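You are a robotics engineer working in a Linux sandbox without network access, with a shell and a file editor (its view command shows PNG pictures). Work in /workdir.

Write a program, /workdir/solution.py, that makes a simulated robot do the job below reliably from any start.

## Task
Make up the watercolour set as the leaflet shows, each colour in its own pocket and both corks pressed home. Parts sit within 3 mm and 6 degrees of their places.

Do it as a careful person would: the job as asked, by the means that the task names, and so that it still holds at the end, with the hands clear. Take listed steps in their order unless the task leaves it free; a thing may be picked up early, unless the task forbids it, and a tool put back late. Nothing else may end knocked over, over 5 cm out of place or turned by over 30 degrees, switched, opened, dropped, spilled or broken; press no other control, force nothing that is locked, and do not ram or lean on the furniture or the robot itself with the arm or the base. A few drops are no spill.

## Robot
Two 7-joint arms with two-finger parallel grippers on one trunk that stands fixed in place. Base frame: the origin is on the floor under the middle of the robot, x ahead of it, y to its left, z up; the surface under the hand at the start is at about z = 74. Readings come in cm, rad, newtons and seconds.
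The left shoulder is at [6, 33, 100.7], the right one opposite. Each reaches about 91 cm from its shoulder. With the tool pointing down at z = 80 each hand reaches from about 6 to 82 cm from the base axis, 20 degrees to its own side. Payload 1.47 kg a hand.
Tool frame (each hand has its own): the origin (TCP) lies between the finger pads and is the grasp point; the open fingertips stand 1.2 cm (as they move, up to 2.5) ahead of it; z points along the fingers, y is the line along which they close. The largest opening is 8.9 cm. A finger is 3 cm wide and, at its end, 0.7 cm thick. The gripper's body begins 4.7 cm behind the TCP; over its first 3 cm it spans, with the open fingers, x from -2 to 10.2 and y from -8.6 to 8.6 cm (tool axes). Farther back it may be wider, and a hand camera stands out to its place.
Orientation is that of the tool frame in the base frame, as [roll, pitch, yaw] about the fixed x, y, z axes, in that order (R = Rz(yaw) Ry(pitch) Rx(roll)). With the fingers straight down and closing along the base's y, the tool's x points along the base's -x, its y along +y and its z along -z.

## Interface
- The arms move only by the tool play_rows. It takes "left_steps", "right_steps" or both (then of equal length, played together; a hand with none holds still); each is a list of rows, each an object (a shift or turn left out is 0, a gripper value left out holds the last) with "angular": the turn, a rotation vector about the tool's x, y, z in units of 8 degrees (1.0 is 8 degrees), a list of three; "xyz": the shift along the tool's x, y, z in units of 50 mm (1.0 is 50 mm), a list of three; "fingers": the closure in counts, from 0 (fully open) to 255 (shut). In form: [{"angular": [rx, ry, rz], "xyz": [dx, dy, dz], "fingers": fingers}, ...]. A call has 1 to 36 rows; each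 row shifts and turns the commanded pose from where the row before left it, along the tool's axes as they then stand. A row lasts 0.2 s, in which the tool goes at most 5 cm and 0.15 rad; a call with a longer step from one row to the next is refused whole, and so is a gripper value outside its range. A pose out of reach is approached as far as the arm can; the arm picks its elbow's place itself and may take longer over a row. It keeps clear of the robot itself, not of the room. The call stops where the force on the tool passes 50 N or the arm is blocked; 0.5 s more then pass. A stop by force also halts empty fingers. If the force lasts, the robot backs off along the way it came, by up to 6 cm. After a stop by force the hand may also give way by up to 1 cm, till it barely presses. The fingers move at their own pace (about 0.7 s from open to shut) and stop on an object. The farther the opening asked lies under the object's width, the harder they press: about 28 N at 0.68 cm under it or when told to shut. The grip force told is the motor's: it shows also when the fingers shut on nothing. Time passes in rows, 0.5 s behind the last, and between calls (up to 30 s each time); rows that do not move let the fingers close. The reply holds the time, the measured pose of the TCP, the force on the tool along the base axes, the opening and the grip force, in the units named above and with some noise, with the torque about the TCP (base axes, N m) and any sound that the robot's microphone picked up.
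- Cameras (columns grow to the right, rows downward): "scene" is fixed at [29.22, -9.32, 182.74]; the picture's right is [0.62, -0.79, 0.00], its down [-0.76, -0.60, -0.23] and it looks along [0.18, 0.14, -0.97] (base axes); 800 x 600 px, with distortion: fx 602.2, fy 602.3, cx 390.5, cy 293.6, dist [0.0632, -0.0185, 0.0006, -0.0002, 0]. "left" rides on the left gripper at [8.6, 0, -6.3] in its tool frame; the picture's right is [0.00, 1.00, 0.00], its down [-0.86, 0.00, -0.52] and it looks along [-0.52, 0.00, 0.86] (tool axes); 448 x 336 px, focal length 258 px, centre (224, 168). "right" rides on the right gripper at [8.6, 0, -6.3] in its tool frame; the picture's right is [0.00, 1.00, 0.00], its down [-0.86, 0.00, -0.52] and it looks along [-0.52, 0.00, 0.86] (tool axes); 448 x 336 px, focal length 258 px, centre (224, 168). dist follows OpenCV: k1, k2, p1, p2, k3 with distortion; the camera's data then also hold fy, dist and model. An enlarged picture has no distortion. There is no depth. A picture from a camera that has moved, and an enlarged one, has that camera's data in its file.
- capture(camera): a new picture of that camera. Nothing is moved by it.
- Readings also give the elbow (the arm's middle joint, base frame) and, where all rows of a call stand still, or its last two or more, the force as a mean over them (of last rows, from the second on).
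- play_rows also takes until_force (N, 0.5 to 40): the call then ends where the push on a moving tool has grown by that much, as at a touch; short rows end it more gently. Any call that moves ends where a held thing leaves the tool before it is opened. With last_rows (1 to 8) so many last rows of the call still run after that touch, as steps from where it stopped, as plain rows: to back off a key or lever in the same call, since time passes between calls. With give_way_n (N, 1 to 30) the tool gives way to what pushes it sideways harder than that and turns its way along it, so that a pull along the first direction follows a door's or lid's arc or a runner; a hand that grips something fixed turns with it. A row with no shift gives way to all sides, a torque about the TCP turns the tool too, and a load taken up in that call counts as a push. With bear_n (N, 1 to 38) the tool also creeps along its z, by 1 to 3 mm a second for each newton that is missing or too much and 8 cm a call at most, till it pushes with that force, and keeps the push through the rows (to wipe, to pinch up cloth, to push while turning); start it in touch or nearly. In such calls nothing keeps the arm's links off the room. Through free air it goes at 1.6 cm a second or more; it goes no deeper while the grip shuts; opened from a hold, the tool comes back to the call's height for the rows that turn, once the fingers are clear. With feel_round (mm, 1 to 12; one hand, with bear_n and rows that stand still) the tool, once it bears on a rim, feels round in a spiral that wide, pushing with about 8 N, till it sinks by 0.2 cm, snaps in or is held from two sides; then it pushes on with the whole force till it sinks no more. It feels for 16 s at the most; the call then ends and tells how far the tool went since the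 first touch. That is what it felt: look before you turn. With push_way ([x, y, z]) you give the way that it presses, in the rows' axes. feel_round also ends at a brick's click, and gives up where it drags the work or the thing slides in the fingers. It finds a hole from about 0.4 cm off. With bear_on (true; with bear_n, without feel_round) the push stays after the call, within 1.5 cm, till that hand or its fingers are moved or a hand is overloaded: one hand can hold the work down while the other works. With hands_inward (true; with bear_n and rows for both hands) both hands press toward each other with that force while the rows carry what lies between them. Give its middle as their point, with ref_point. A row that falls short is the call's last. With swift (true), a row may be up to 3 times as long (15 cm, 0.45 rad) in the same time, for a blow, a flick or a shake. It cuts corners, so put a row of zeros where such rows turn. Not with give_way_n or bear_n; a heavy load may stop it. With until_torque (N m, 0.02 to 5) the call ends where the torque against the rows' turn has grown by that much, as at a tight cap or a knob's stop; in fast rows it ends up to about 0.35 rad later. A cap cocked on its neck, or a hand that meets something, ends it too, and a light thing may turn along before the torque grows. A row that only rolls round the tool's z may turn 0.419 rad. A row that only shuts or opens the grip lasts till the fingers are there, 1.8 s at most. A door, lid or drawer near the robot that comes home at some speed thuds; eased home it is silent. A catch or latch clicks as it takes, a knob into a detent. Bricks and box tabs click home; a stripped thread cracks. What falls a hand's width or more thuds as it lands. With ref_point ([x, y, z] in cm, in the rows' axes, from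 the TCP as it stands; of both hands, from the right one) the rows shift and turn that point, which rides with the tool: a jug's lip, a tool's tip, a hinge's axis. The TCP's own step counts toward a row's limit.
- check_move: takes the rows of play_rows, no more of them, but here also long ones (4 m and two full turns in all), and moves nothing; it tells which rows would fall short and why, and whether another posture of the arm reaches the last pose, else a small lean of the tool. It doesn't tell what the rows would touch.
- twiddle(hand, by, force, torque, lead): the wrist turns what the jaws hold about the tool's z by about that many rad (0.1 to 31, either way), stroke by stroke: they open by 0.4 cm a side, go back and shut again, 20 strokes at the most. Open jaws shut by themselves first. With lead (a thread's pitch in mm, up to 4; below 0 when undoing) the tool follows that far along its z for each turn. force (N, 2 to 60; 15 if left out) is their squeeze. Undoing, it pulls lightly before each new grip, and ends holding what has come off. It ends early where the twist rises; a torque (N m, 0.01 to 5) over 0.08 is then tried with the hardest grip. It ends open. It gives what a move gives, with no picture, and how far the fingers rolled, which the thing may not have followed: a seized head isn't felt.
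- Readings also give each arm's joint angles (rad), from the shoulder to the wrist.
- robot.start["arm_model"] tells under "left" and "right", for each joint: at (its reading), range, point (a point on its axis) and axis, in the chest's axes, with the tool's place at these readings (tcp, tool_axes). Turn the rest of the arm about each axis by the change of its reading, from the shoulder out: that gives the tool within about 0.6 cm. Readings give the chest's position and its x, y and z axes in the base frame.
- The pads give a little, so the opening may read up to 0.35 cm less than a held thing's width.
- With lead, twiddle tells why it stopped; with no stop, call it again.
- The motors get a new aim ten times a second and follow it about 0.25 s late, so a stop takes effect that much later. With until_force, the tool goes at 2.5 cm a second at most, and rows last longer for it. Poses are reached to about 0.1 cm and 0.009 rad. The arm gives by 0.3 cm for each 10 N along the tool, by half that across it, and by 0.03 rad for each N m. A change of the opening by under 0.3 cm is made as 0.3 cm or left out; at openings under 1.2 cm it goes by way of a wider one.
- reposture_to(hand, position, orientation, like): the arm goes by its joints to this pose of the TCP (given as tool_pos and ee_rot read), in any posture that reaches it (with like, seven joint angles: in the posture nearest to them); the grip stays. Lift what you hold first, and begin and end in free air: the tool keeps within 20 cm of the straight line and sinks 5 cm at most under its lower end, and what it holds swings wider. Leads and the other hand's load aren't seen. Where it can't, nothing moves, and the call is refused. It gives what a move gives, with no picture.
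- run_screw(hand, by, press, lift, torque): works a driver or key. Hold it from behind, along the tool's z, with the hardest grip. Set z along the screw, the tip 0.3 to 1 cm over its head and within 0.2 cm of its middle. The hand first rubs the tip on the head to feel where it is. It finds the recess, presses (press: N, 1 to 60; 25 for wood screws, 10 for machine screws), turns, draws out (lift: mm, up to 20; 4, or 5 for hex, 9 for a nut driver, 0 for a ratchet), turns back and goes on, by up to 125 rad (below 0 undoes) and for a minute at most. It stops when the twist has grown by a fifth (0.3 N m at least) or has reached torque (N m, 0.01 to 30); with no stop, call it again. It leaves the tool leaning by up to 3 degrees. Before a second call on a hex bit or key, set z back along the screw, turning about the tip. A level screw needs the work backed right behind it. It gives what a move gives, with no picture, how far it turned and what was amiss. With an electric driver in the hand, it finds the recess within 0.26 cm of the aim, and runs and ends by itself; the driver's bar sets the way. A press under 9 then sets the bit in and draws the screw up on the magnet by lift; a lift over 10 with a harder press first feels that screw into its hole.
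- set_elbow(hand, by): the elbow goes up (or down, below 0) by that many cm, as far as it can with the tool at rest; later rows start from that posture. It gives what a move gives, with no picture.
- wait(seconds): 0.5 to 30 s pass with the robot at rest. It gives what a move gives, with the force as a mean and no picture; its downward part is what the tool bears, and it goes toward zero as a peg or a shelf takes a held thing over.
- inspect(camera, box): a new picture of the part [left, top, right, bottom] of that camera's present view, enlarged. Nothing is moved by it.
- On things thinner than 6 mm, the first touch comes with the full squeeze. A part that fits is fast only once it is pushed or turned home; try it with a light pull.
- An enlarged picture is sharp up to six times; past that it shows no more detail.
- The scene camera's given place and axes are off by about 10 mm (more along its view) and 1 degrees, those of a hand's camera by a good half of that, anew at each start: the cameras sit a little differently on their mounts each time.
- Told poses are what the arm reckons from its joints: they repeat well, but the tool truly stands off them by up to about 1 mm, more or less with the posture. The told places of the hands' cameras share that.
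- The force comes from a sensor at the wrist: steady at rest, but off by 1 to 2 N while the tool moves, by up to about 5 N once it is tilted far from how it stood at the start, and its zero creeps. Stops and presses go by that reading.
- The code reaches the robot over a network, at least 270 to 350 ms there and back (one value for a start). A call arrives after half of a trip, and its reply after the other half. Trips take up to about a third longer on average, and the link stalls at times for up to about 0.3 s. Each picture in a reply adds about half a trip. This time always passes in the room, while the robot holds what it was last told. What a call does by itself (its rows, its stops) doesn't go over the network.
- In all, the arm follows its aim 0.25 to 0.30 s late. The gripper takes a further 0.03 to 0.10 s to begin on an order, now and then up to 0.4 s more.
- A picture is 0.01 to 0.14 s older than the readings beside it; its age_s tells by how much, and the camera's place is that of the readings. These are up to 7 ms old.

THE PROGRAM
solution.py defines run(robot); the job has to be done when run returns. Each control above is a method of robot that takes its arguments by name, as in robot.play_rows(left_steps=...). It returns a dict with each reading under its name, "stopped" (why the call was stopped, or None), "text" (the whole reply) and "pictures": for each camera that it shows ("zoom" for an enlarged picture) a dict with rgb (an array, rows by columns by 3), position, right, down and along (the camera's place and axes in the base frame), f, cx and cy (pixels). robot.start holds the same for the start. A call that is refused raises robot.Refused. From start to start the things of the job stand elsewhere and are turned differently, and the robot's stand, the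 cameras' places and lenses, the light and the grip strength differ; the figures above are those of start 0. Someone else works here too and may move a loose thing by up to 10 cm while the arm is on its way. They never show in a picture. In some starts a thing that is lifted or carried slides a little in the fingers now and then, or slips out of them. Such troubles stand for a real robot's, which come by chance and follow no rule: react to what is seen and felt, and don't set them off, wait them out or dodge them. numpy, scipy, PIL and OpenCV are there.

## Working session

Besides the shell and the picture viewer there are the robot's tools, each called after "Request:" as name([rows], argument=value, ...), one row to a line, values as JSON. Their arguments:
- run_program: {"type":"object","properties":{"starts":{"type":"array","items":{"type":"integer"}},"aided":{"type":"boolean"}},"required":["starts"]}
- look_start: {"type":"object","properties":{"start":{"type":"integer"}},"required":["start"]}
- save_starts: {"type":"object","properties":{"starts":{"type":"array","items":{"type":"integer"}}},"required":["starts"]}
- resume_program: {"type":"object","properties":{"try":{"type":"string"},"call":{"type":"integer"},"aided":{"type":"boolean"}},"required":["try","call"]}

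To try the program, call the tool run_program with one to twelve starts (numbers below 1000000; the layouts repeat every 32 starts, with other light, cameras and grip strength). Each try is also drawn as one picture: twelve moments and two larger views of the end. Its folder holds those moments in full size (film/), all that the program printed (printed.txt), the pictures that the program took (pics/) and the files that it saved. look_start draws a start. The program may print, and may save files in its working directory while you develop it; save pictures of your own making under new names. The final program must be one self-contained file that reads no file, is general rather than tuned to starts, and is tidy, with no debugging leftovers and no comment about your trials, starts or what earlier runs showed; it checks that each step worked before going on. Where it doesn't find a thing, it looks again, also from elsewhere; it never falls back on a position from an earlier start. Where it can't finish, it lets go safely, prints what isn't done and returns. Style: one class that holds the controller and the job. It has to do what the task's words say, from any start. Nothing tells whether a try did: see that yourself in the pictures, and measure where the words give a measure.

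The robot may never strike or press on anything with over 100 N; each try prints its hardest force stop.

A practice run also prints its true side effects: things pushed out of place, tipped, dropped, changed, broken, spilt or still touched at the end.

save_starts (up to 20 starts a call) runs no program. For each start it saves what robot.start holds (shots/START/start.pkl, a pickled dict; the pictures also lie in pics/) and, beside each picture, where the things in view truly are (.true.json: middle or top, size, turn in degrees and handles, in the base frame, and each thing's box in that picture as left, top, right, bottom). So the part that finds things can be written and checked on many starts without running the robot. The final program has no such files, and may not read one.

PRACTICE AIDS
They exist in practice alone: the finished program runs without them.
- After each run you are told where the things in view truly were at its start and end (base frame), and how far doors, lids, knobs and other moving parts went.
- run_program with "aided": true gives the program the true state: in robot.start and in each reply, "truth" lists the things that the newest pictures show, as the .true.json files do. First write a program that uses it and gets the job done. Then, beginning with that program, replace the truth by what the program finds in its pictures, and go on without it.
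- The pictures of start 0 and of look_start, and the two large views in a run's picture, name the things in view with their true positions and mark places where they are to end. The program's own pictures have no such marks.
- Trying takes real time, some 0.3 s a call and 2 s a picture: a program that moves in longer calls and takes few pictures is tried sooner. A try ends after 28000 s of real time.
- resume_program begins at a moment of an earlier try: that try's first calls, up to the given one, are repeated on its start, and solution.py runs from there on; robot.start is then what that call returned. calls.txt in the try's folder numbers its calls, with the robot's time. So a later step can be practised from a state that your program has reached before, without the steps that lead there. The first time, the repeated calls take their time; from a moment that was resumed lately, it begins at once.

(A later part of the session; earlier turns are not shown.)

```bash
cd /workdir && cat src/80_job.py src/90_run.py
```

```text
    # ------------------------------------------------------------------ keeping track

    def observe(self, view, centre, reach):
        """Corrects what is known of the loose things by a picture. Gives the names that it shows."""
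        seen, unmoved = set(), [pose for pose in self.loose.values()]
        sightings = sorted(self.scan(view, centre, reach), key=lambda s: -s["merit"])
        for sighting in sorted(sightings, key=lambda s: all(self.gap(s["pose"], pose) > 1.5 for pose in unmoved)):
            pose = self.level(sighting["pose"])
            if self.shown(view, self.apply(pose, self.top_edges(LOOKS[sighting["label"]][0])[:, :3])).mean() < 0.8:
                continue
            gaps = {name: self.gap(pose, known) for name, known in self.loose.items()}
            fitting = [name for name in (*PARTS, "holder") if self.label(name) == sighting["label"]
                       and name not in (*seen, *self.placed, *self.astray, self.held and self.held[0])]
            name = min(fitting, key=lambda n: gaps.get(n, 11.0), default=None)
            rivals = [other for other, gap in gaps.items() if other != name and gap < 2.5]
            clear = sighting["score"] > (0.55 if name == "holder" else 0.7) and seen.isdisjoint(rivals)
            if name and (gaps.get(name, 9) < 1.5 or (clear and gaps.get(name, 0) < 12)):
                self.loose = {other: known for other, known in self.loose.items() if other not in rivals}
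                self.loose[name] = pose
                seen.add(name)
        return seen

    def hand_for(self, place):
        """The hand that is best placed to look at a spot; while one has a load, that one."""
        if self.held:
            return self.hand
        return min(SIDE, key=lambda h: np.linalg.norm(place[:2] - self.shoulder(h)[:2]) + 10 * (h != self.hand))

    def view_stances(self, hand, place, distance, turns):
        """For each turn from the arm's own direction the safe stance for a picture of a spot with the least tilt."""
        chosen = []
        for turn in turns:
            stances = np.array([self.view_stance(place, distance, self.outward(hand, place) + turn, tilt)
                                for tilt in np.radians(np.arange(0 if distance < 30 else 18, 67, 6))])
            safe = (self.spare_reach(hand, stances) > 1.5) & (self.clearance(stances, 8.9) > 2.5)
            chosen += list(stances[safe & (self.strain(hand, stances) < 0.03)][:1])
        return chosen

    def pictures_from(self, hand, stances):
        for stance in stances:
            self.use(hand, stance)
            if self.travel(hand, stance, opening=None if self.held else 8.9):
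                yield self.look(hand)

    def sweep(self, near):
        """Pictures round a place (if there is one), and then of all the table."""
        spots = [] if near is None else [(*near[:2], turn) for turn in (0.0, 0.9, -0.9)]
        grid = [(x, y, 0.0) for y in (45, 15, -15, -45) for x in (45, 70)]
        for x, y, turn in spots + (grid[::-1] if self.hand == "right" else grid):
            place = np.array([x, y, TABLE])
            hand = self.hand_for(place)
            yield from self.pictures_from(hand, self.view_stances(hand, place, 34, [turn]))

    def look_round(self, place):
        """Close pictures of a spot from four sides, as far as the arm's reach allows."""
        hand = self.hand_for(place)
        options = [self.view_stances(hand, place, distance, (-1.7, -0.6, 0.6, 1.7)) for distance in (21, 25, 29)]
        stances = max(options, key=len)
        if len(stances) < 3:
            stances = max((self.view_stances(hand, place, d, (-0.9, -0.45, 0, 0.45, 0.9)) for d in (21, 25, 29)), key=len)
        return list(self.pictures_from(hand, stances))

    def search(self, name):
        """Looks for a thing that stands on the table, but not where it did. Tells whether it is found."""
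        last = self.loose.pop(name, None)
        if any(name in self.observe(view, self.aim_point(view), 26) for view in self.sweep(None if last is None else last[:3, 3])):
            return True
        if name in PARTS:
            self.astray[name] = (self.block if last is None else last)[:3, 3]
        return False

    def examine(self, name, place):
        """The pose of a part that lies near this place in any way, or None if it isn't there."""
        kind, views = self.kind(name), self.look_round(place)
        if len(views) < 2:
            return None
        homes = [(self.seat(name), POCKET_DEPTH[kind])]
        if kind == "brush" and "holder" in self.loose:
            homes.append((self.loose["holder"] @ self.pose(0.6 * UP), POCKET_DEPTH[kind]))
        for home, sunk in homes:
            if np.linalg.norm(home[:2, 3] - place[:2]) < 3 and self.right_way_round(kind, views, home) > -0.2:
                if np.mean([self.stands_at(view, kind, home, sunk) for view in views]) > 0.55:
                    return home
        merit, pose = self.fit_fallen(name, views, place)
        self.note("fit", name, merit, self.middle(kind, pose), pose[:3, 2])
        coloured = np.mean([self.has_colour(name, view, pose) for view in views]) >= 0.5
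        return pose if coloured and merit > (0.42 if kind == "jar" else 0.5) else None

    def find_astray(self, name):
        """Looks for a part that may lie anyhow. Gives its pose, or None."""
        near, tried = self.astray[name], []
        homes = [self.seat(name)] + [self.loose["holder"]] * (name == "brush" and "holder" in self.loose)

        def places():
            yield from (home[:3, 3] for home in homes if np.linalg.norm(home[:2, 3] - near[:2]) < 2)
            doubtful = []
            for count, view in enumerate(self.sweep(near)):
                doubtful += self.spot_fallen(name, view, self.aim_point(view), 22)
                doubtful.sort(key=lambda item: 0.006 * np.linalg.norm((item[1] - near)[:2]) - item[0])
                self.note("spots", [(s, p) for s, p in doubtful[:4]])
                while doubtful and doubtful[0][0] > (0.55 if count < 2 else 0.45):
                    yield doubtful.pop(0)[1]

        for place in places():
            if len(tried) < 10 and all(np.linalg.norm(place[:2] - other[:2]) > 1.5 for other in tried):
                tried.append(place)
                pose = self.examine(name, place)
                if pose is not None:
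                    return pose
        return None

    def masked(self, view, without=()):
        """The picture without what the load and the things that stand about cover."""
        view = dict(view, free=view["free"].copy())
        for kind, pose in self.bodies((*without, "block", "socket")):
            self.hide(view, self.apply(pose, self.hull(kind)))
        if self.held:
            self.hide(view, self.apply(view["tool"] @ self.held[1], self.hull(self.kind(self.held[0]))))
        return view

    def locate_block(self, view):
        """Fits the block to a close picture. Tells whether it is still where it was."""
        edges, freedom = self.top_edges("block"), (0.3, 0.3, 0.1, 0.004, 0.004, 0.01)
        wanted = (edges[:, 1] > -6.9) | (abs(edges[:, 0]) > 9.5)     # not over the maker's label
        for name in self.placed:
            wanted &= self.body_distance(edges[:, :3], self.kind(name), self.pose(PARTS[name][1])) > 0.2
        edges = edges[wanted]
        outward = np.c_[edges[:, 4], -edges[:, 3]]
        toward = (np.linalg.inv(self.block) @ self.camera(view))[:2, 3] - edges[:, :2]
        far_wall = ((outward * toward).sum(1) < 0) & (abs(edges[:, :2]) < (14.5, 6.5)).all(1)
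        edges[far_wall, :2] -= 0.05 * outward[far_wall]     # there the foot of the chamfer shows most
        view = self.masked(view)
        fits = [self.refine(view, self.level(self.block), edges, freedom, spans) for spans in ((3, 2), (7, 4, 3, 2))]
        pose, share, _ = max(fits, key=lambda fit: fit[1])
        self.dbg2 = share
        if share > 0.55:
            self.block = pose
        return share > 0.55

    def search_block(self):
        """Looks for the block round where it was. Tells whether it is found."""
        for view in itertools.islice(self.sweep(self.block[:3, 3]), 3):
            for sighting in self.sight(view, "block", self.block[:2, 3], 14)[:1]:
                self.block = self.level(sighting["pose"])
                return True
        return False

    def locate_load(self, hand):
        """Measures how the load sits in the fingers, however it may have slid. Tells whether that worked."""
        name, inside = self.held
        around = self.hull(self.kind(name))[:, None] + 0.5 * np.vstack([np.eye(3), -np.eye(3)])
        view = self.look(hand, at=self.apply(self.told_pose(hand) @ inside, around.reshape(-1, 3)))
        return self.fit_load(view)

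    def fit_load(self, view):
        name, inside = self.held
        kind, tool = self.kind(name), view["tool"]
        view = dict(view, free=np.ones_like(view["free"]))
        edges = self.load_edges(kind, (np.linalg.inv(tool @ inside) @ self.camera(view))[:3, 3])
        coarse, fine = (np.dstack(self.edge_fields(view["image"], blur, 0.03)) for blur in (1.5, 0.5))

        def score(fields, guess, slides):
            agreement = self.agreement(view, fields, tool @ guess, edges, slides @ tool[:3, :3].T)
            slid = np.linalg.norm((guess - inside)[:3, 3] + slides, axis=1)
            return agreement - 0.04 * slid - 0.5 * np.linalg.norm((guess - inside)[:3, 2])

        sight = (inside - MOUNT)[:3, 3] * (1, 0, 1) / np.linalg.norm((inside - MOUNT)[:3, 3])
        steps = itertools.product(np.arange(-1.2, 1.21, 0.04), np.arange(-0.12, 0.13, 0.04), np.arange(-1.0, 1.21, 0.2))
        slides = np.array(list(steps)) @ [np.cross(sight, (0, 1, 0)), (0, 1, 0), sight]
        pitch = 0.002 if kind == "cork" else 0.01
        freedom = (0.2, 0.2, 0.2, *((pitch, 0.004) if abs(inside[1, 0]) > 0.7 else (0.004, pitch)),
                   0.01 if kind == "pan" else 0.001)
        pads, fits = self.pose(self.fingertip(self.opening(view["hand"])) * UP), []
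        for turn in np.radians([0] if kind == "cork" else np.arange(-12, 13, 3)):
            guess = pads @ self.pose(turn=(0, turn, 0)) @ np.linalg.inv(pads) @ inside
            scores = score(coarse, guess, slides)
            for _ in range(2 if turn else 6):
                slide = slides[scores.argmax()]
                scores[np.linalg.norm(slides - slide, axis=1) < 0.07] = -1
                pose, share, _ = self.refine(view, tool @ self.pose(slide) @ guess, edges, freedom, (4, 3, 2))
                fit = np.linalg.inv(tool) @ pose
                fits.append((score(fine, fit, np.zeros((1, 3)))[0] + share, share, fit))
        merit, share, fit = max(fits, key=lambda item: item[0])
        self.dbg = merit, share
        if share > 0.6:
            self.held = name, fit
        return share > 0.6

    def stands_at(self, view, kind, pose, sunk=0.0):
        """Whether a picture shows a part of this kind upright at this pose, with its foot hidden so far."""
        camera = (np.linalg.inv(pose) @ self.camera(view))[:3, 3]
        if kind == "brush":
            edges = self.outline(kind, camera)
            edges = edges[(edges[:, 2] > POCKET_DEPTH[kind]) & self.shown(view, self.apply(pose, edges[:, :3]))]
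            slides = np.array(list(itertools.product(*[np.linspace(-0.36, 0.36, 13)] * 2, [0])))
            fields = self.with_fields(view, pose[:3, 3])["fine"]
            return len(edges) > 12 and self.agreement(view, fields, pose, edges, slides).max() > 0.42
        if kind == "cork":      # an open jar's rim has much the same edges
            hue, saturation, _ = self.tint(self.colour(view, pose, self.ring(0.9, BODY[kind][3])))
            if saturation < 0.2 or abs(hue - LOOKS[kind][1]) > 35:
                return False
        edges = self.load_edges(kind, camera)
        freedom = (0.3, 0.3, 0.001, 0.001, 0.001, 0.05 if kind == "pan" else 0.001)
        fit, share, _ = self.refine(view, pose, edges[edges[:, 2] >= sunk], freedom, (4, 3, 2))
        self.note("stands?", self.gap(fit, pose), share)
        return share > 0.42 and self.gap(fit, pose) < 0.25

    def is_seated(self, view, name):
        return self.stands_at(view, self.kind(name), self.seat(name), POCKET_DEPTH[self.kind(name)])

    def unseat(self, name):
        self.placed.remove(name)
        self.astray[name] = self.seat(name)[:3, 3]

    # ------------------------------------------------------------------ the job

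    def holding(self, hand):
        """Whether the load is still in the fingers; if not, it is astray somewhere below them."""
        name, inside = self.held
        width = 2 * BODY[self.kind(name)][0 if abs(inside[1, 0]) > 0.7 else 1]
        if abs(self.opening(hand) - width + 0.05) < 0.35:
            return True
        self.held = None
        self.astray[name] = self.middle(self.kind(name), self.told_pose(hand) @ inside)
        self.grip(hand, width + 0.8)
        return False

    def take(self, name, hand, stance, inside, width):
        """Comes down to this stance, grips the part and lifts it. Tells whether it is in the hand."""
        rise = np.r_[RISE[self.kind(name)] * UP, 0, 0]
        self.misses[name] += 1
        self.move(hand, stance + rise * 0.8)
        if self.move(hand, stance, step=0.5, until_force=5):
            self.grip(hand, width - 0.8)
            self.held = name, inside
            self.loose.pop(name, None)
            self.astray.pop(name, None)
            if self.holding(hand):
                self.misses[name] = 0
                self.move(hand, stance + rise * 0.6, step=1.5)
                return self.holding(hand)
        self.move(hand, stance + rise)
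        return False

    def pick(self, name, plan):
        """Looks at a standing part from just above and takes it. Tells whether it is in the hand."""
        hand, grasp, kind = plan["hand"], plan["grasp"], self.kind(name)
        expected, sought = self.standing(name), "holder" if name == "brush" else name
        above = self.grasp_stance(expected, grasp, plan["heading"]) + np.r_[RISE[kind] * UP, 0, 0]
        target = self.seat(name) if plan["goal"] is None else plan["goal"]
        self.use(hand, above, self.grasp_stance(target, grasp, plan["put_heading"]))
        if not self.travel(hand, above, grasp["width"] + plan["play"]):
            return False
        view = self.look(hand)
        seen = self.observe(view, expected[:2, 3], 9.0)
        if sought not in seen and not (sought in self.loose and self.stands_at(view, kind, expected)):
            self.search(sought)
            return False
        pose = self.standing(name)
        cost, heading = self.best_heading(hand, name, pose, grasp, plan["play"], (name,), plan["heading"])
        if cost == np.inf or self.gap(pose, expected) > 1.5:
            return False
        stance = self.grasp_stance(pose, grasp, heading)
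        turn = self.wrap(heading - self.yaw(pose), np.pi / 2 if kind == "pan" else 4 * np.pi)
        inside = np.linalg.inv(self.tool_pose(stance)) @ pose @ self.pose(turn=turn * UP)
        inside[1, 3] = 0
        return self.take(name, hand, stance, inside, grasp["width"])

    def carry_stance(self, place, heading):
        """The stance at which the load stands upright with its foot at this place."""
        inside = self.held[1]
        tilt = np.arctan2(inside[0, 2], -inside[2, 2])
        return np.r_[place - self.apply(self.tool_pose((0, 0, 0, heading, tilt)), inside[:3, 3]), heading, tilt]

    def foot_height(self, hand):
        """How high the load's foot is over the table."""
        return (self.told_pose(hand) @ self.held[1])[2, 3] - TABLE

    def let_go(self, hand, play):
        """Opens the fingers by play and lifts them clear of what they held. Gives its pose."""
        name, inside = self.held
        pose, self.held = self.told_pose(hand) @ inside, None
        self.grip(hand, self.opening(hand) + 0.1 + play)
        self.shift(hand, RISE[self.kind(name)] * UP, step=1.5)
        return pose

    def set_down(self, name, hand, stance, play=0.8):
        """Lets the load down till it meets something near this stance, and leaves it there. Gives its pose."""
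        self.travel(hand, stance + np.r_[(POCKET_DEPTH[self.kind(name)] + 2) * UP, 0, 0])
        if self.holding(hand):
            self.touch_down(hand, self.stance[hand][2] - stance[2] + 1.5, 4)
            if self.holding(hand):
                return self.let_go(hand, play)
        return None

    def park(self, name, hand, goal, heading):
        """Stands the load on the table at this pose."""
        pose = self.set_down(name, hand, self.carry_stance(goal[:3, 3], heading))
        if pose is not None and pose[2, 3] < TABLE + 0.4 and name != "brush":
            self.loose[name] = self.level(pose)
        elif pose is not None:
            self.astray[name] = pose[:3, 3]

    def put_aside(self, name, plan):
        """Stands the load on the nearest free spot that the hand reaches; the brush goes back into its holder."""
        hand, grasp = plan["hand"], plan["grasp"]
        goals = [self.upright(*spot, self.outward(hand, spot) - (grasp["turn"] or 0))
                 for spot in self.free_spots(name, self.stance[hand], 40)]
        if name == "brush" and "holder" in self.loose:
            goals.insert(0, self.standing(name))
        for goal in goals:
            cost, heading = self.best_heading(hand, name, goal, grasp, 0.8, (name,))
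            if cost < np.inf:
                return self.park(name, hand, goal, heading)
        return self.park(name, hand, self.level(self.told_pose(hand) @ self.held[1]), self.stance[hand][3])

    def bearing_point(self, hand):
        """Presses the load lightly on what it has met. Gives where it bears, from the middle of its foot."""
        wrenches = []
        for drop in (-0.15, 0.45):
            self.play(hand, [self.tool_pose(self.stance[hand] - np.r_[drop * UP, 0, 0])] * 3, give=1.0)
            wrenches.append([self.readings[hand + "_contact_force"], self.readings[hand + "_moment"]])
        force, moment = np.subtract(*wrenches[::-1])
        moment = 100 * moment - np.cross(self.command[hand][:3, :3] @ self.held[1][:3, 3], force)
        self.note("bearing", self.upright(0, 0, 0, -self.stance[hand][3])[:3, :3] @ (np.cross(UP, moment) / max(force[2], 3.0)), self.upright(0, 0, 0, -self.stance[hand][3])[:3, :3] @ force)
        return np.cross(UP, moment) / max(force[2], 3.0)

    def lower_in(self, name, hand):
        """Lowers the load into its seat, easing it off any edge that it meets; else lifts it out again.

        Tells whether it got down.
        """
        kind, floor = self.kind(name), PARTS[name][1][2]
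        for _ in range(5):
            self.touch_down(hand, self.foot_height(hand) - floor + 1.5, 12)
            if not self.holding(hand):
                break
            short = self.foot_height(hand) - floor
            self.note("lowered", name, 0.0, short)
            if short < {"cork": 0.45, "brush": 0.7}.get(kind, 0.3):
                return True
            if short > POCKET_DEPTH[kind] + 0.4:
                break
            bearing = self.bearing_point(hand)
            self.shift(hand, 0.25 * UP)
            self.shift(hand, -(0.16 if kind == "brush" else 0.1) * bearing / max(np.linalg.norm(bearing), 0.3))
        self.shift(hand, (POCKET_DEPTH[kind] + 2) * UP, step=1.0)
        return False

    def line_up(self, name, plan):
        """Carries the load to just over its seat, lined up by the camera. Tells whether it is there."""
        hand, kind, heading = plan["hand"], self.kind(name), plan["put_heading"]
        depth = POCKET_DEPTH[kind]
        arrived = self.travel(hand, self.carry_stance(self.seat(name)[:3, 3] + (depth + 2.5) * UP, heading))
        end_on = self.stance[hand][4] > 1.0     # the camera looks along the load and can't measure it
        if not (self.holding(hand) and arrived and (end_on or self.locate_load(hand))):
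            return False
        view = self.look(hand)
        if not self.locate_block(view):
            before = self.block
            if self.search_block() and self.holding(hand):
                plan["put_heading"] += self.wrap(self.yaw(self.block) - self.yaw(before)) * (kind == "pan")
            return False
        if kind == "pan":
            heading += self.wrap(self.yaw(self.block) - self.yaw(view["tool"] @ self.held[1]), np.pi)
        place = self.apply(self.upright(*self.seat(name)[:3, 3], heading), (-0.04, 0, depth + 0.4))
        arrived = self.move(hand, self.carry_stance(place, heading), step=1.0)
        return self.holding(hand) and arrived

    def insert(self, name, plan):
        """Puts the load into its seat; if that fails, the hand is emptied onto the table."""
        hand, kind = plan["hand"], self.kind(name)
        for _ in range(3):
            if self.line_up(name, plan) and self.lower_in(name, hand):
                self.let_go(hand, 2.0 if kind == "brush" else 0.6)
                self.placed.add(name)
                pressed = kind != "cork" or self.press_home(name, hand)
                view = self.look(hand)
                self.locate_block(view)
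                if not (pressed and self.is_seated(view, name)):
                    self.unseat(name)
            if not (self.held and self.holding(hand)):
                return
        self.put_aside(name, plan)

    def press_home(self, name, hand):
        """Presses a cork down with the shut fingers. Tells whether it went all the way."""
        seat, options = self.level(self.block) @ self.pose(PARTS[name][1]), []
        for tilt in np.radians(np.arange(0, 37, 6)):
            grasp = {"turn": None, "tilt": tilt, "height": BODY["cork"][3], "ahead": 1.3 * (tilt > 0), "width": 0.0}
            cost, heading = self.best_heading(hand, name, seat, grasp, 0.0, (name,), self.stance[hand][3])
            options.append((cost + 30 * tilt ** 2, tuple(self.grasp_stance(seat, grasp, heading))))
        stance, back = np.array(min(options)[1]), self.stance[hand]
        self.move(hand, stance + np.r_[3 * UP, 0, 0], opening=0.0, step=1.0)
        for _ in range(3):
            self.move(hand, stance + np.r_[0.7 * UP, 0, 0], step=1.0)
            self.touch_down(hand, 3.5, 35)
            short = self.told_pose(hand)[2, 3] - stance[2]
            self.note("pressed", name, short, stance[4], self.readings[hand + "_contact_force"])
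            if short < 0.3:
                break
        self.shift(hand, 3 * UP, step=1.0)
        self.move(hand, back, opening=5.0, step=1.0)
        return short < 0.3

    def drag(self, name, pose):
        """Draws a part that can't be gripped where it is toward more room. Tells whether that was done."""
        plan, lift = self.plan_drag(name, pose), np.r_[4 * UP, 0, 0]
        self.note("drag plan", plan)
        if plan is not None:
            hand, stance, shift = plan
            self.use(hand, stance)
            if self.travel(hand, stance + lift, 0.0) and self.move(hand, stance + lift / 4, step=1.0):
                if self.touch_down(hand, 2.0, 2.5):
                    self.shift(hand, shift, step=0.4, until_force=15)
                self.shift(hand, lift[:3], step=1.0)
                self.loose.pop(name, None)
                self.misses[name], self.astray[name] = 0, self.middle(self.kind(name), pose) + shift
                return True
        if name not in self.loose:
            self.lying[name] = pose
        return False

    def retrieve(self, name):
        """Finds a part that is astray and gets it one move nearer to standing. Tells whether there is hope."""
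        self.lying.pop(name, None)
        kind, pose = self.kind(name), self.find_astray(name)
        if pose is None:
            return False
        self.astray[name] = self.middle(kind, pose)
        upright = pose[2, 2] > 0.99
        if upright and np.linalg.norm((pose - self.seat(name))[:3, 3]) < 0.2:
            if kind != "cork" or self.press_home(name, self.hand):
                del self.astray[name]
                self.placed.add(name)
            return True
        if upright and pose[2, 3] < TABLE + (0.9 if kind == "brush" else 0.3):
            del self.astray[name]
            if kind != "brush":
                self.loose[name] = self.level(pose)
            return True
        plan = (kind == "brush" and self.plan_raising(name, pose)) or self.plan_turn(name, pose)
        self.note("turn plan", plan)
        if plan is None or self.misses[name] > 1:
            return self.drag(name, pose)
        hand, stance, goal = plan["hand"], plan["stance"], plan["goal"]
        end = self.grasp_stance(self.seat(name), plan["grasp"], plan["put_heading"]) if goal is None else goal
        self.use(hand, stance, end)
        self.lying[name] = pose
        arrived = self.travel(hand, stance + np.r_[RISE[kind] * UP, 0, 0], plan["width"] + plan["play"])
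        del self.lying[name]
        if arrived and self.take(name, hand, stance, plan["inside"], plan["width"]):
            if goal is None:
                self.insert(name, plan)
            elif (pose := self.set_down(name, hand, goal, 2.0)) is not None:
                self.astray[name] = self.middle(kind, pose)
        return True

    def bring(self, name):
        """Takes one part to its seat, by as many moves and tries as that needs."""
        for _ in range(14):
            if name in self.placed:
                return
            if name in self.astray:
                if not self.retrieve(name):
                    return
            elif self.standing(name) is None:
                if not self.search("holder" if name == "brush" else name) and name == "brush":
                    return
            elif (plan := self.plan(name)) is None or self.misses[name] > 2:
                if name == "brush" or not self.drag(name, self.standing(name)):
                    return
            elif self.pick(name, plan):
                if plan["goal"] is None:
                    self.insert(name, plan)
                else:
                    self.park(name, plan["hand"], plan["goal"], plan["put_heading"])

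    def note(self, *a):
        pass

    def give_up_load(self):
        """Lets down what the hand still holds, right where it is, and lets go of it."""
        if self.held and self.holding(self.hand):
            self.touch_down(self.hand, self.foot_height(self.hand) + 1.5, 4)
            self.let_go(self.hand, 1.0)

    def review(self):
        """Looks the set over. A part that isn't seen in its seat counts as astray; a cork vouches for its jar."""
        doubtful = self.placed - {jar for cork, jar in CORKED.items() if cork in self.placed}
        for turn, x in itertools.product((0.0, 0.9, -0.9), (8.0, -6.0)):
            place = self.apply(self.block, (x, 0, BODY["block"][3]))
            hand = self.hand_for(place)
            for view in self.pictures_from(hand, self.view_stances(hand, place, 25, [turn]) if doubtful else ()):
                self.locate_block(view)
                doubtful = {name for name in doubtful if not self.is_seated(view, name)}
        self.note("review", doubtful)
        for name in doubtful:
            self.unseat(name)

    def assemble(self):
        """Goes through the leaflet's steps that are still open."""
        for name in PARTS:
            if name not in CORKED or CORKED[name] in self.placed:
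                try:
                    self.bring(name)
                except self.robot.Refused as refusal:
                    print(f"A move with the {name} was refused: {refusal}")
                self.give_up_load()

    def run(self):
        for hand in SIDE:
            self.get_ready(hand)
        if self.survey():
            self.assemble()
            self.review()
            self.assemble()
        self.use(None)
        missing = [name for name in PARTS if name not in self.placed]
        print("Not done: " + ", ".join(missing) if missing else "The set is made up.")


def run(robot):
    WatercolourJob(robot).run()
```

```bash
cd /workdir && cat src/70_plan.py src/75_fallen.py
```

```text
    # ------------------------------------------------------------------ planning

    def seat(self, name):
        """The pose that a part has in the finished set."""
        return self.block @ self.pose(PARTS[name][1])

    def socket(self):
        return self.block @ self.pose((*PARTS["brush"][1][:2], BODY["block"][3]))

    def standing(self, name):
        """A loose part's pose; the brush stands in its holder."""
        if name == "brush" and "holder" in self.loose and name not in self.astray:
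            return self.loose["holder"] @ self.pose(0.6 * UP)
        return self.loose.get(name)

    def bodies(self, without=()):
        """Kind and pose of all that is known to stand on the table or in the block."""
        things = {**self.loose, **self.lying}
        if self.block is not None:
            things.update({name: self.seat(name) for name in self.placed}, block=self.block, socket=self.socket())
        if "brush" not in self.placed and self.standing("brush") is not None:
            things["brush"] = self.standing("brush")
        without = (*without, self.held and self.held[0])
        return [(self.kind(name), pose) for name, pose in things.items() if name not in without]

    def body_distance(self, points, kind, pose):
        """How far the points lie beside or over a body."""
        half_x, half_y, radius, top = BODY[kind]
        local = self.apply(np.linalg.inv(pose), points)
        out = abs(local[..., :2]) - (half_x - radius, half_y - radius)
        beside = np.linalg.norm(np.maximum(out, 0), axis=-1) + np.minimum(out.max(-1), 0) - radius
        return np.maximum(beside, abs(local[..., 2] - top / 2) - top / 2)

    def leaflet_distance(self, points):
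        x, y, z = np.moveaxis(self.apply(np.linalg.inv(self.leaflet), points), -1, 0)
        ahead = (z * LEAFLET_LEAN - x) / np.hypot(1, LEAFLET_LEAN)
        return np.max([ahead, abs(y) - LEAFLET_HALF, z - LEAFLET_HEIGHT, x - 20], 0)

    def hand_points(self, opening):
        """Points on the hand's outside, each with the extra room that it is given."""
        half, tip = opening / 2, self.fingertip(opening)
        finger = [(0, tip, 0), (0.7, tip, 0), (0.75, tip - 1.2, 0), (1.35, tip - 1.6, 0), (1.5, tip - 3.8, 0.2),
                  (2.5, -2.3, 0.5), (3.6, -3.5, 0.5), (4.8, -4.8, 0.5)]
        points = [(x, sign * (half + y), z, room) for x in np.linspace(-1.5, 1.5, 5) for sign in (-1, 1)
                  for y, z, room in finger]
        boxes = [((-2.6, 0, 2.6), (-4.8, -2.4, 0, 2.4, 4.8), (-4.3,)), ((-3.7, 3.7), (-5, -2.5, 0, 2.5, 5), (-9, -13)),
                 ((-5.5,), (-3, -1, 1, 3), (-6.1, -9.9)), ((7.0, 8.7, 10.3), (-1.3, 1.3), (-4.6, -7.5)),
                 ((5.0,), (0,), (-8.2,)), ((-4.5, 4.5), (-4.5, 0, 4.5), (-18, -23, -28))]
        return np.array(points + [(*point, 0.6) for box in boxes for point in itertools.product(*box)])

    def clearance(self, stances, opening, without=(), load=()):
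        """For each stance the least room round the hand and its load (points in the tool's frame)."""
        points = np.vstack([self.hand_points(opening), *(np.r_[point, 0.01] for point in load)])
        world = np.array([self.apply(self.tool_pose(stance), points[:, :3]) for stance in stances])
        room = np.where(points[:, 3] > 0, world[..., 2] - TABLE, 9.0)
        for kind, pose in self.bodies(without):
            room = np.minimum(room, self.body_distance(world, kind, pose) - (0.4 if kind == "brush" else 0.0))
        if self.leaflet is not None:
            room = np.minimum(room, self.leaflet_distance(world) - 0.8)
        return (room - points[:, 3]).min(1)

    def spare_reach(self, hand, stances):
        """For each stance how much farther the arm could stretch."""
        spare = []
        for stance in stances:
            along = self.tool_pose(stance)[:3, 2]
            out = stance[:3] - 24.7 * along - self.shoulder(hand)
            lengthwise = out @ along
            spare.append(ARM_LENGTH - np.hypot(np.linalg.norm(out - lengthwise * along) - 7.6, lengthwise))
        return np.array(spare)

    def strain(self, hand, stances):
        """For each stance by how much the tool points too far along the forearm, where the wrist loses a freedom."""
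        out = stances[:, :2] - self.shoulder(hand)[:2]
        along = np.sin(stances[:, 4]) * np.cos(stances[:, 3] - np.arctan2(out[:, 1], out[:, 0]))
        return np.maximum(along - 0.42 - 0.014 * np.maximum(np.linalg.norm(out, axis=1) - 55, 0), 0)

    def outward(self, hand, place):
        return np.arctan2(*(place[:2] - self.shoulder(hand)[:2])[::-1])

    def find_way(self, hand, start, goal, opening):
        """The lowest clear way between two stances, drawn back toward the shoulder if need be.

        Where an end is tight, the way has to gain room as it leaves that spot sideways.
        """
        load = self.apply(self.held[1], self.hull(self.kind(self.held[0]))) if self.held else ()
        ends = np.array([start, goal])
        tight = self.clearance(ends, opening, load=load) - 0.05
        spare = min(0.5, self.spare_reach(hand, ends).min() - 0.05)
        short = np.linalg.norm((goal - start)[:2]) < 3 and abs(goal[3] - start[3]) < 0.2
        lowest = max(start[2], goal[2], 0 if self.held or short else TABLE + 17.5)
        for rise, back in sorted(itertools.product(np.arange(0, 32, 2.0), (0, 3, 7, 14)), key=sum):
            corners = []
            for end in ends:
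                angle = self.outward(hand, end)
                corners.append(np.r_[end[:2] - back * np.array([np.cos(angle), np.sin(angle)]), lowest + rise, end[3:]])
            way = np.array(self.between([start, *corners, goal], 1.5, 0.12))
            gained = np.linalg.norm(way[:, None, :2] - ends[:, :2], axis=2) * np.where(tight < 0, 2.0, 0.2)
            wanted = np.minimum((tight + gained).min(1), 1.2)
            if self.spare_reach(hand, way).min() >= spare and (self.clearance(way, opening, load=load) >= wanted).all():
                return [*corners, goal]
        return None

    def grasp_stance(self, pose, grasp, heading):
        """The stance that holds a part, standing at this pose, with this grasp."""
        tilt = grasp["tilt"]
        tips = pose[:3, 3] + grasp["ahead"] * np.array([np.cos(heading), np.sin(heading), 0])
        tips[2] += grasp["height"] + 1.5 * abs(np.sin(tilt))
        along = self.tool_pose((0, 0, 0, heading, tilt))[:3, 2]
        return np.r_[tips - along * self.fingertip(grasp["width"]), heading, tilt]

    def grasps(self, kind, for_seat):
        """The grasps of a kind: high ones that leave it free to enter its seat, or deep ones."""
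        turns = (0.0, np.pi / 2) if kind == "pan" else (None,)
        for turn, tilt in itertools.product(turns, np.radians(np.arange(0, MOST_TILT[kind] + 1 if for_seat else 55, 6))):
            height = GRIP_HEIGHT[kind] if for_seat else {"jar": 1.2, "cork": 0.6 if tilt < 0.4 else 0.3}.get(kind, 0.3)
            ahead = 2.0 * np.sin(tilt) if for_seat and kind in ("pan", "dish", "cork") else 0.0
            yield {"turn": turn, "tilt": tilt, "height": height, "ahead": ahead,
                   "width": 2 * BODY[kind][0 if turn else 1]}

    def best_heading(self, hand, name, pose, grasp, play, without, near=None):
        """Cost and heading of the best way to hold a part at this pose, with the fingers play wider."""
        outward = self.outward(hand, pose[:3, 3])
        if grasp["turn"] is None:
            offsets = np.radians(np.arange(-105, 106, 15))
        else:
            offsets = self.wrap(self.yaw(pose) + grasp["turn"] + np.array([0, np.pi]) - outward)
        if near is not None:
            offsets = offsets[[abs(outward + offsets - near).argmin()]]
        stances = np.array([self.grasp_stance(pose, grasp, outward + offset) for offset in offsets])
        lifted = stances + np.r_[RISE[self.kind(name)] * UP, 0, 0]
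        spare = np.minimum(self.spare_reach(hand, stances), self.spare_reach(hand, lifted))
        if spare.max() < 0:
            return np.inf, 0.0
        room = self.clearance(stances, grasp["width"] + play, without)
        cost = 0.3 * offsets ** 2 + 0.5 * np.maximum(3 - spare, 0) ** 2 + 6 * np.maximum(1 - room, 0) ** 2
        cost += 80 * self.strain(hand, stances) ** 2
        cost[(spare < 0) | (room < 0.1) | (abs(offsets) > 2.05)] = np.inf
        return cost.min(), outward + offsets[cost.argmin()]

    def plan_move(self, name, source, goal=None):
        """The best hand and grasp to take a part from source to its seat, or to a goal on the table."""
        kind, plans = self.kind(name), []
        under = (name, "block", CORKED.get(name), kind == "brush" and "socket") if goal is None else (name,)
        target = self.seat(name) if goal is None else goal
        for hand, grasp in itertools.product(SIDE, self.grasps(kind, goal is None)):
            put_cost, put_heading = self.best_heading(hand, name, target, grasp, 0.6, under)
            if put_cost == np.inf:
                continue
            for play in (1.4, 0.8):
                pick_cost, heading = self.best_heading(hand, name, source, grasp, play, (name,))
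                cost = put_cost + pick_cost + 12 * grasp["tilt"] ** 2 + 2 * (1.4 - play) + 0.7 * (hand != self.hand)
                plans.append({"cost": cost, "hand": hand, "grasp": grasp, "play": play, "heading": heading,
                              "put_heading": put_heading, "goal": goal})
        plan = min(plans, key=lambda p: p["cost"], default=None)
        return plan if plan and plan["cost"] < np.inf else None

    def free_spots(self, name, near, count=12):
        """Roomy spots on the table, the handiest first."""
        spots = np.array([(x, y, TABLE) for x in np.arange(36, 80, 1.5) for y in np.arange(-50, 51, 1.5)
                          if cv2.pointPolygonTest(self.table_outline, (x, y), False) >= 0])
        room = np.min([self.body_distance(spots + (pose[2, 3] - TABLE) * UP, kind, pose) - 4 * (kind == "brush")
                       for kind, pose in self.bodies((name,))], 0)
        if self.leaflet is not None:
            room = np.minimum(room, self.leaflet_distance(spots) - 3)
        cost = np.linalg.norm(spots[:, :2] - near[:2], axis=1) + 6 * np.maximum(6.5 - room, 0)
        chosen = []
        for index in np.argsort(cost):
            if room[index] > 3.4 and len(chosen) < count and all(np.linalg.norm(spots[index] - c) > 4 for c in chosen):
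                chosen.append(spots[index])
        return chosen

    def plan(self, name):
        """How to move a part next: into its seat, or first to a spot from which that is easier."""
        source = self.standing(name)
        direct = self.plan_move(name, source)
        if name == "brush" or (direct and direct["cost"] < 6):
            return direct
        best, least = direct, direct["cost"] if direct else np.inf
        for spot in self.free_spots(name, np.array([48.0, 0.0])):
            for yaw in (0.0, np.pi / 2) if self.kind(name) == "pan" else (0.0,):
                goal = self.upright(*spot, yaw)
                second = self.plan_move(name, goal)
                first = second and second["cost"] + 3 < least and self.plan_move(name, source, goal)
                if first and second["cost"] + 0.3 * first["cost"] + 3 < least:
                    best, least = first, second["cost"] + 0.3 * first["cost"] + 3
        return best

    # ------------------------------------------------------------------ fallen parts

    def middle(self, kind, pose):
        return self.apply(pose, BODY[kind][3] / 2 * UP)

    def turned(self, kind, pose, turn):
        """A part's pose after this turn (base axes) about its middle."""
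        middle = self.middle(kind, pose)
        return self.pose(middle, turn) @ self.pose(-middle) @ pose

    def resting(self, kind):
        """The poses in which a part can rest on the level z = 0, with its middle over the origin."""
        quarter = np.pi / 2
        if kind == "pan":
            rests = (((0, 0, 0), 12, np.pi), ((0, np.pi, 0), 12, np.pi), ((0, quarter, 0), 24, 2 * np.pi),
                     ((quarter, 0, 0), 24, 2 * np.pi))
        elif kind == "brush":
            rests = (((0, quarter, 0), 90, 2 * np.pi),)
        else:
            rests = (((0, 0, 0), 1, 0), ((0, np.pi, 0), 1, 0), ((0, quarter, 0), 24, 2 * np.pi))
        poses = []
        for turn, count, period in rests:
            pose = self.turned(kind, np.eye(4), turn)
            height = -self.apply(pose, self.hull(kind))[:, 2].min()
            poses += [self.upright(0, 0, height, yaw) @ pose for yaw in np.arange(count) * period / count]
        return poses

    def with_fields(self, view, place):
        """The picture with coarse and fine edge fields for parts near place.

        The block's own edges count for less, so that an empty pocket doesn't pass for a part.
        """
        view = dict(view)
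        pixel = np.linalg.norm(self.camera(view)[:3, 3] - place) / view["lens"][0, 0]
        weight, edges = view["free"].astype(np.float32), self.top_edges("block")
        ends = [self.project(view, self.apply(self.block, edges[:, :3] + k * edges[:, 3:])) for k in (-0.3, 0.3)]
        lines = np.clip(np.stack(ends, 1), -4000, 4000).round().astype(np.int32)
        weight *= cv2.polylines(np.ones_like(weight), list(lines), False, 0.4, max(2, round(0.3 / pixel)))
        for key, blur in (("coarse", max(0.12 / pixel, 0.8)), ("fine", 0.7)):
            view[key] = np.dstack(self.edge_fields(view["image"], blur, 0.025 / np.sqrt(blur))) * weight[..., None]
        return view

    def likeness(self, views, key, kind, pose, slides):
        """How well the pictures' edges bear out a part at this pose, for each shift of it."""
        inverse = np.linalg.inv(pose)
        return np.mean([self.agreement(view, view[key], pose, self.outline(kind, (inverse @ self.camera(view))[:3, 3]),
                                       slides) for view in views], 0)

    def has_colour(self, name, view, pose):
        """Whether what the picture shows at this pose has a colour that the part has."""
        kind = self.kind(name)
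        middle = BODY[kind][3] / 2 * UP
        points = np.linspace(UP, 7 * UP, 13) if kind == "brush" else middle + 0.5 * (self.hull(kind) - middle)
        hue, saturation, _ = self.tint(self.colour(view, pose, points))
        wanted = 15 if kind == "brush" else LOOKS[self.label(name)][1]
        if saturation < 0.33 and (kind == "pan" or wanted is None):
            return True
        return wanted is not None and saturation > 0.2 and abs(self.wrap(hue - wanted, 360)) < 35

    def spot_fallen(self, name, view, centre, reach):
        """Places within reach of centre at which a part may lie, in any way; the likeliest first."""
        kind, found = self.kind(name), []
        view = self.with_fields(self.masked(view), centre)
        grid = np.array([(x, y, 0) for x in np.arange(-3, 3, 0.25) for y in np.arange(-3, 3, 0.25)])
        for step in itertools.product(np.arange(-24, 25, 6.0), np.arange(-24, 25, 6.0), [0]):
            tile = np.r_[centre[:2], TABLE] + step
            if np.linalg.norm(step) > reach or not self.shown(view, tile + grid).any():
                continue
            slides = grid + np.outer(self.over_block(tile + grid), UP) * BODY["block"][3]
            for rest in self.resting(kind):
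                scores = self.likeness([view], "coarse", kind, self.pose(tile) @ rest, slides)
                found.append((scores.max(), self.pose(tile + slides[scores.argmax()]) @ rest))
        chosen = []
        for score, pose in sorted(found, key=lambda item: -item[0])[:300]:
            place = self.middle(kind, pose)
            apart = all(np.linalg.norm(place - other) > 2.5 for _, other in chosen)
            on_leaflet = self.leaflet is not None and self.leaflet_distance(
                np.linspace(place, self.camera(view)[:3, 3], 40)).min() < 0
            if score > 0.3 and apart and place[0] > TABLE_EDGE and not on_leaflet and self.has_colour(name, view, pose):
                chosen.append((score, place))
        return chosen

    def right_way_round(self, kind, views, pose):
        """Over 0 where the colours speak for a part's top being where this pose has it, else under 0."""
        top, votes = BODY[kind][3], []
        for view in views:
            if kind == "brush":
                handle, ferrule = (self.tint(self.colour(view, pose, self.ring(0.1, z)))[0] for z in (top - 8.8, 8.8))
                votes.append(np.clip(self.wrap(ferrule - handle, 360) / 30, -1, 1))
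            elif kind != "cork":
                toward = (np.linalg.inv(pose) @ self.camera(view))[:3, 3]
                end = top * (toward[2] > 0)
                zones = {"pan": (self.ring(0.6, end), self.rectangle(1.2, 1.7, end)),
                         "jar": (self.ring(0.6, end), self.ring(1.6, end)),
                         "dish": (self.ring(1.9, end), self.ring(2.45, end))}[kind]
                inner, rim = (np.log(self.colour(view, pose, zone) + 0.1) for zone in zones)
                marked = np.clip(np.linalg.norm(inner - rim) / 0.15 - (1.3 if kind == "dish" else 2), -1, 1)
                votes.append(marked * np.clip(2 * (toward[2] - end) / np.linalg.norm(toward), -1, 1))
        return np.mean(votes) if votes else 0.0

    def climb(self, views, kind, pose, axes, slides):
        """Turns a part's pose about these axes and shifts it these ways for as long as it fits the pictures better."""
        for key, size in (("coarse", 0.16), ("coarse", 0.08), ("fine", 0.04)):
            turns = np.vstack([np.zeros(3), axes, -axes]) * size * (0.2 if kind == "brush" else 0.8)
            for _ in range(5):
                options = [self.turned(kind, pose, turn) for turn in turns]
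                scores = np.array([self.likeness(views, key, kind, option, size * slides) for option in options])
                turn, slide = np.unravel_index(scores.argmax(), scores.shape)
                pose = self.pose(size * slides[slide]) @ options[turn]
                if turn == 0 and not slides[slide].any():
                    break
        return pose

    def room_at(self, points):
        """How far these points lie from the nearest thing that is known."""
        distances = [self.body_distance(points, kind, pose) for kind, pose in self.bodies()]
        return np.min(distances + ([] if self.leaflet is None else [self.leaflet_distance(points)]), 0)

    def fit_fallen(self, name, views, place):
        """The merit and the pose of the best fit of a part, lying in any way near place, to these pictures."""
        kind = self.kind(name)
        views = [self.with_fields(view, place) for view in views]
        levels = np.arange(1.7, 6.2 if kind == "cork" else 4.2, 0.4) if self.over_block(place, 2.0) else []
        span = np.arange(-2, 2.1, 0.25)
        grid = np.array(list(itertools.product(span, span, (0, *levels))))
        cube = np.array(list(itertools.product((-1, 0, 1), repeat=3)))
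        starts, fits = [], []
        for rest in self.resting(kind):
            pose = self.pose((*place[:2], TABLE)) @ rest
            scores = self.likeness(views, "coarse", kind, pose, grid) - (self.room_at(self.middle(kind, pose) + grid) < -0.1)
            starts.append((scores.max(), self.pose(grid[scores.argmax()]) @ pose))
        for _, pose in sorted(starts, key=lambda item: -item[0])[:8]:
            flat = self.climb(views, kind, pose, UP[None], cube if len(levels) else cube[cube[:, 2] == 0])
            for pose, doubt in ((flat, 0.0), (self.climb(views, kind, flat, np.eye(3), cube), 0.06)):
                hull = self.apply(pose, self.hull(kind))
                floats = doubt and self.room_at(np.linspace(hull, hull[::-1], 7)).min() > 0.7
                if floats or hull[:, 2].min() < TABLE - 0.3 or self.room_at(self.middle(kind, pose)) < -0.2:
                    continue
                for option in (pose, self.turned(kind, pose, np.pi * pose[:3, 1])):
                    merit = self.likeness(views, "fine", kind, option, np.zeros((1, 3)))[0]
                    fits.append((merit - doubt + 0.15 * self.right_way_round(kind, views, option), merit, option))
        return max(fits, key=lambda fit: fit[0], default=(0, 0, pose))[1:]

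    def fallen_grasps(self, name, pose):
        """The ways in which a hand can take a part that lies at this pose; upright is the tilt that would stand it up."""
        kind, axis = self.kind(name), pose[:3, 2]
        half_x, half_y, radius, top = BODY[kind]
        spans = {"cork": [(0.9, top)], "brush": [(6.5, 8.5), (4.0, 6.0), (1.0, 3.0)]}.get(kind, [(0.0, top)])
        if kind == "pan":
            lines = [(pose[:3, 1], 0.0), (pose[:3, 0], np.pi / 2)]
        elif abs(axis[2]) > 0.97:
            lines = [(point[:3], 0.0) for point in self.ring(1.0, 0.0, count=12)[:6]]
        else:
            lines = [(np.cross(UP, axis), 0.0)]
        for (low, high), (line, turn), side in itertools.product(spans, lines, (-np.pi / 2, np.pi / 2)):
            hub = (low + high) / 2 * UP
            centre = self.apply(pose, hub)
            heading = np.arctan2(line[1], line[0]) + side
            lean = np.arctan2(axis[:2] @ (np.cos(heading), np.sin(heading)), axis[2])
            squared = self.upright(*centre, heading) @ self.pose(turn=(0, lean, 0)) @ self.pose(-hub)
            length, width = (half_y, 2 * half_x) if turn else (half_x - radius, 2 * half_y)
            face = self.apply(squared, list(itertools.product(np.linspace(-length, length, 7), [0], np.linspace(low, high, 7))))
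            tip, options = self.fingertip(width), []
            for tilt, aside, depth in itertools.product(LOW_TILTS, (-0.6, 0, 0.6), np.arange(-0.6, 1.1, 0.2)):
                tool = self.tool_pose((*centre, heading, tilt)) @ self.pose((aside, 0, depth - tip))
                x, _, z = self.apply(np.linalg.inv(tool), face).T
                hold = np.clip(2 * np.minimum(tip - z, 1.5 - abs(x)), 0, 1).mean()
                if hold > 0.18 and self.apply(tool, [(-1.5, 0, tip), (1.5, 0, tip)])[:, 2].min() > TABLE + 0.15:
                    options.append((np.r_[tool[:3, 3], heading, tilt], 0.6 / hold + self.tilt_cost(tilt)))
            if not options or abs(line[2]) > 0.72:
                continue
            stances, costs = map(np.array, zip(*options))
            wide, narrow = (self.clearance(stances, width + play) for play in (2.0, 0.8))
            for hand in SIDE:
                offset = self.wrap(heading - self.outward(hand, centre))
                spare = self.spare_reach(hand, stances) if abs(offset) < 2.05 else -np.ones(len(stances))
                total = (costs + 10 * line[2] ** 2 + 0.5 * offset ** 2 + 0.5 * np.maximum(3 - spare, 0) ** 2
                         + (wide < 0.3) + 6 * np.maximum(0.5 - narrow, 0))
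                for index in np.flatnonzero((spare > 0.3) & (narrow > 0.1) & (self.strain(hand, stances) < 0.03)):
                    stance = np.r_[stances[index, :3], self.outward(hand, centre) + offset, stances[index, 4]]
                    yield {"cost": total[index], "hand": hand, "stance": stance, "upright": stance[4] + lean,
                           "inside": np.linalg.inv(self.tool_pose(stance)) @ squared @ self.pose(turn=turn * UP),
                           "width": width, "play": 2.0 if wide[index] >= 0.3 else 0.8}

    @staticmethod
    def tilt_cost(tilt):
        return 0.5 * tilt ** 2 + 40 * (tilt - np.clip(tilt, -0.4, 0.75)) ** 2

    def turning_spot(self, hand, name, near):
        """Cost, place and heading of the handiest spot with room to turn a part over, or None."""
        options, lying_brush = [], name == "brush"
        for spot, offset in itertools.product(self.free_spots(name, near, 60), (-1.7, -1.45, -1.2, 1.2, 1.45, 1.7)):
            heading = self.outward(hand, spot) + offset
            grasps = [{"tilt": tilt, "height": 0.2, "ahead": ahead, "width": 3.6}
                      for tilt in LOW_TILTS[[0, 5, -1]] for ahead in ((-8, -4, 0, 5) if lying_brush else (-2, 2))]
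            stances = [self.grasp_stance(self.pose(spot), grasp, heading) for grasp in grasps]
            spare = self.spare_reach(hand, stances).min()
            if spare > 1 and self.clearance(stances, 7.0).min() > 0.3:
                cost = 0.05 * np.linalg.norm(spot[:2] - near[:2]) + abs(abs(offset) - 1.45) + 0.2 * max(5 - spare, 0) ** 2
                options.append((cost, tuple(spot), heading))
        return min(options, default=None)

    def plan_turn(self, name, pose):
        """How to take a fallen part and lay it down on free table, as near to upright as one move gets it."""
        kind, plans = self.kind(name), []
        spots = {hand: self.turning_spot(hand, name, self.middle(kind, pose)) for hand in SIDE}
        for plan in self.fallen_grasps(name, pose):
            if spots[plan["hand"]] is None:
                continue
            spot_cost, spot, heading = spots[plan["hand"]]
            lean = self.wrap(plan["upright"] - LOW_TILTS)
            quarters, askew = abs(np.round(lean / (np.pi / 2))), abs(self.wrap(lean, np.pi / 2))
            x, _, z = self.apply(plan["inside"], self.hull(kind)).T[..., None]
            under = (z * np.cos(LOW_TILTS) - x * np.sin(LOW_TILTS)).max(0)
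            fingers = self.fingertip(plan["width"]) * np.cos(LOW_TILTS) + 1.5 * abs(np.sin(LOW_TILTS))
            cost = 15 * quarters + (15 + 30 * quarters) * askew ** 2 + self.tilt_cost(LOW_TILTS)
            cost[(under < fingers + 0.15) | (askew > 0.45) | ((quarters == 0) & (kind == "brush"))] = np.inf
            best = cost.argmin()
            goal = np.r_[np.add(spot, under[best] * UP), heading, LOW_TILTS[best]]
            goal[:2] -= self.apply(self.tool_pose((0, 0, 0, *goal[3:])), self.fingertip(plan["width"]) * UP)[:2]
            plans.append(dict(plan, cost=plan["cost"] + spot_cost + cost[best], goal=goal))
        plan = min(plans, key=lambda p: p["cost"], default=None)
        return plan if plan and plan["cost"] < np.inf else None

    def plan_raising(self, name, pose):
        """How to take a part that lies at this pose and raise it straight into its seat."""
        seat, plans = self.seat(name), []
        for plan in sorted(self.fallen_grasps(name, pose), key=lambda p: p["cost"]):
            tilt = self.wrap(plan["upright"])
            x, _, z = self.apply(np.linalg.inv(plan["inside"]), self.fingertip(plan["width"]) * UP)
            grasp = {"turn": None, "tilt": tilt, "height": z - 1.5 * abs(np.sin(tilt)), "ahead": x, "width": plan["width"]}
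            if -0.1 < tilt < 1.5 and len(plans) < 60:
                cost, heading = self.best_heading(plan["hand"], name, seat, grasp, 2.0, ("socket",))
                plans.append(dict(plan, cost=plan["cost"] + cost + 2 * tilt ** 2, grasp=grasp, put_heading=heading, goal=None))
        plan = min(plans, key=lambda p: p["cost"], default=None)
        return plan if plan and plan["cost"] < np.inf else None

    def plan_drag(self, name, pose):
        """Hand, stance and shift that draw a part toward more room with the shut fingertips on its top, or None."""
        hull, plans = self.apply(pose, self.hull(self.kind(name))), []
        top = self.pose(np.r_[hull.mean(0)[:2], hull[:, 2].max()])

        def room(shift):
            distances = [self.body_distance(hull + shift, *body).min() for body in self.bodies((name,))]
            if self.leaflet is not None:
                distances.append(self.leaflet_distance(hull + shift).min())
            return np.minimum(distances, 3.0)

        for hand, tilt in itertools.product(SIDE, np.radians(np.arange(0, 49, 12))):
            grasp = {"turn": None, "tilt": tilt, "height": 0.0, "ahead": 1.3 * (tilt > 0), "width": 0.0}
            cost, heading = self.best_heading(hand, name, top, grasp, 0.0, (name,))
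            stance = self.grasp_stance(top, grasp, heading)
            for shift in self.ring(3.5, 0.0, count=16)[:, :3] if cost < np.inf else ():
                way = self.between([stance, stance + np.r_[shift, 0, 0]], 1.0, 1.0)
                free = (room(shift / 3) > np.minimum(room(0), 0.3) - 0.15).all() and hull[:, 0].min() + shift[0] > TABLE_EDGE + 3
                if free and self.clearance(way, 0.0, (name,)).min() > 0.1 and self.spare_reach(hand, way).min() > 0:
                    plans.append((cost + 5 * tilt ** 2 - 3 * room(shift).sum() + 0.3 * shift[0], hand, stance, shift))
        return min(plans, key=lambda plan: plan[0])[1:] if plans else None
```

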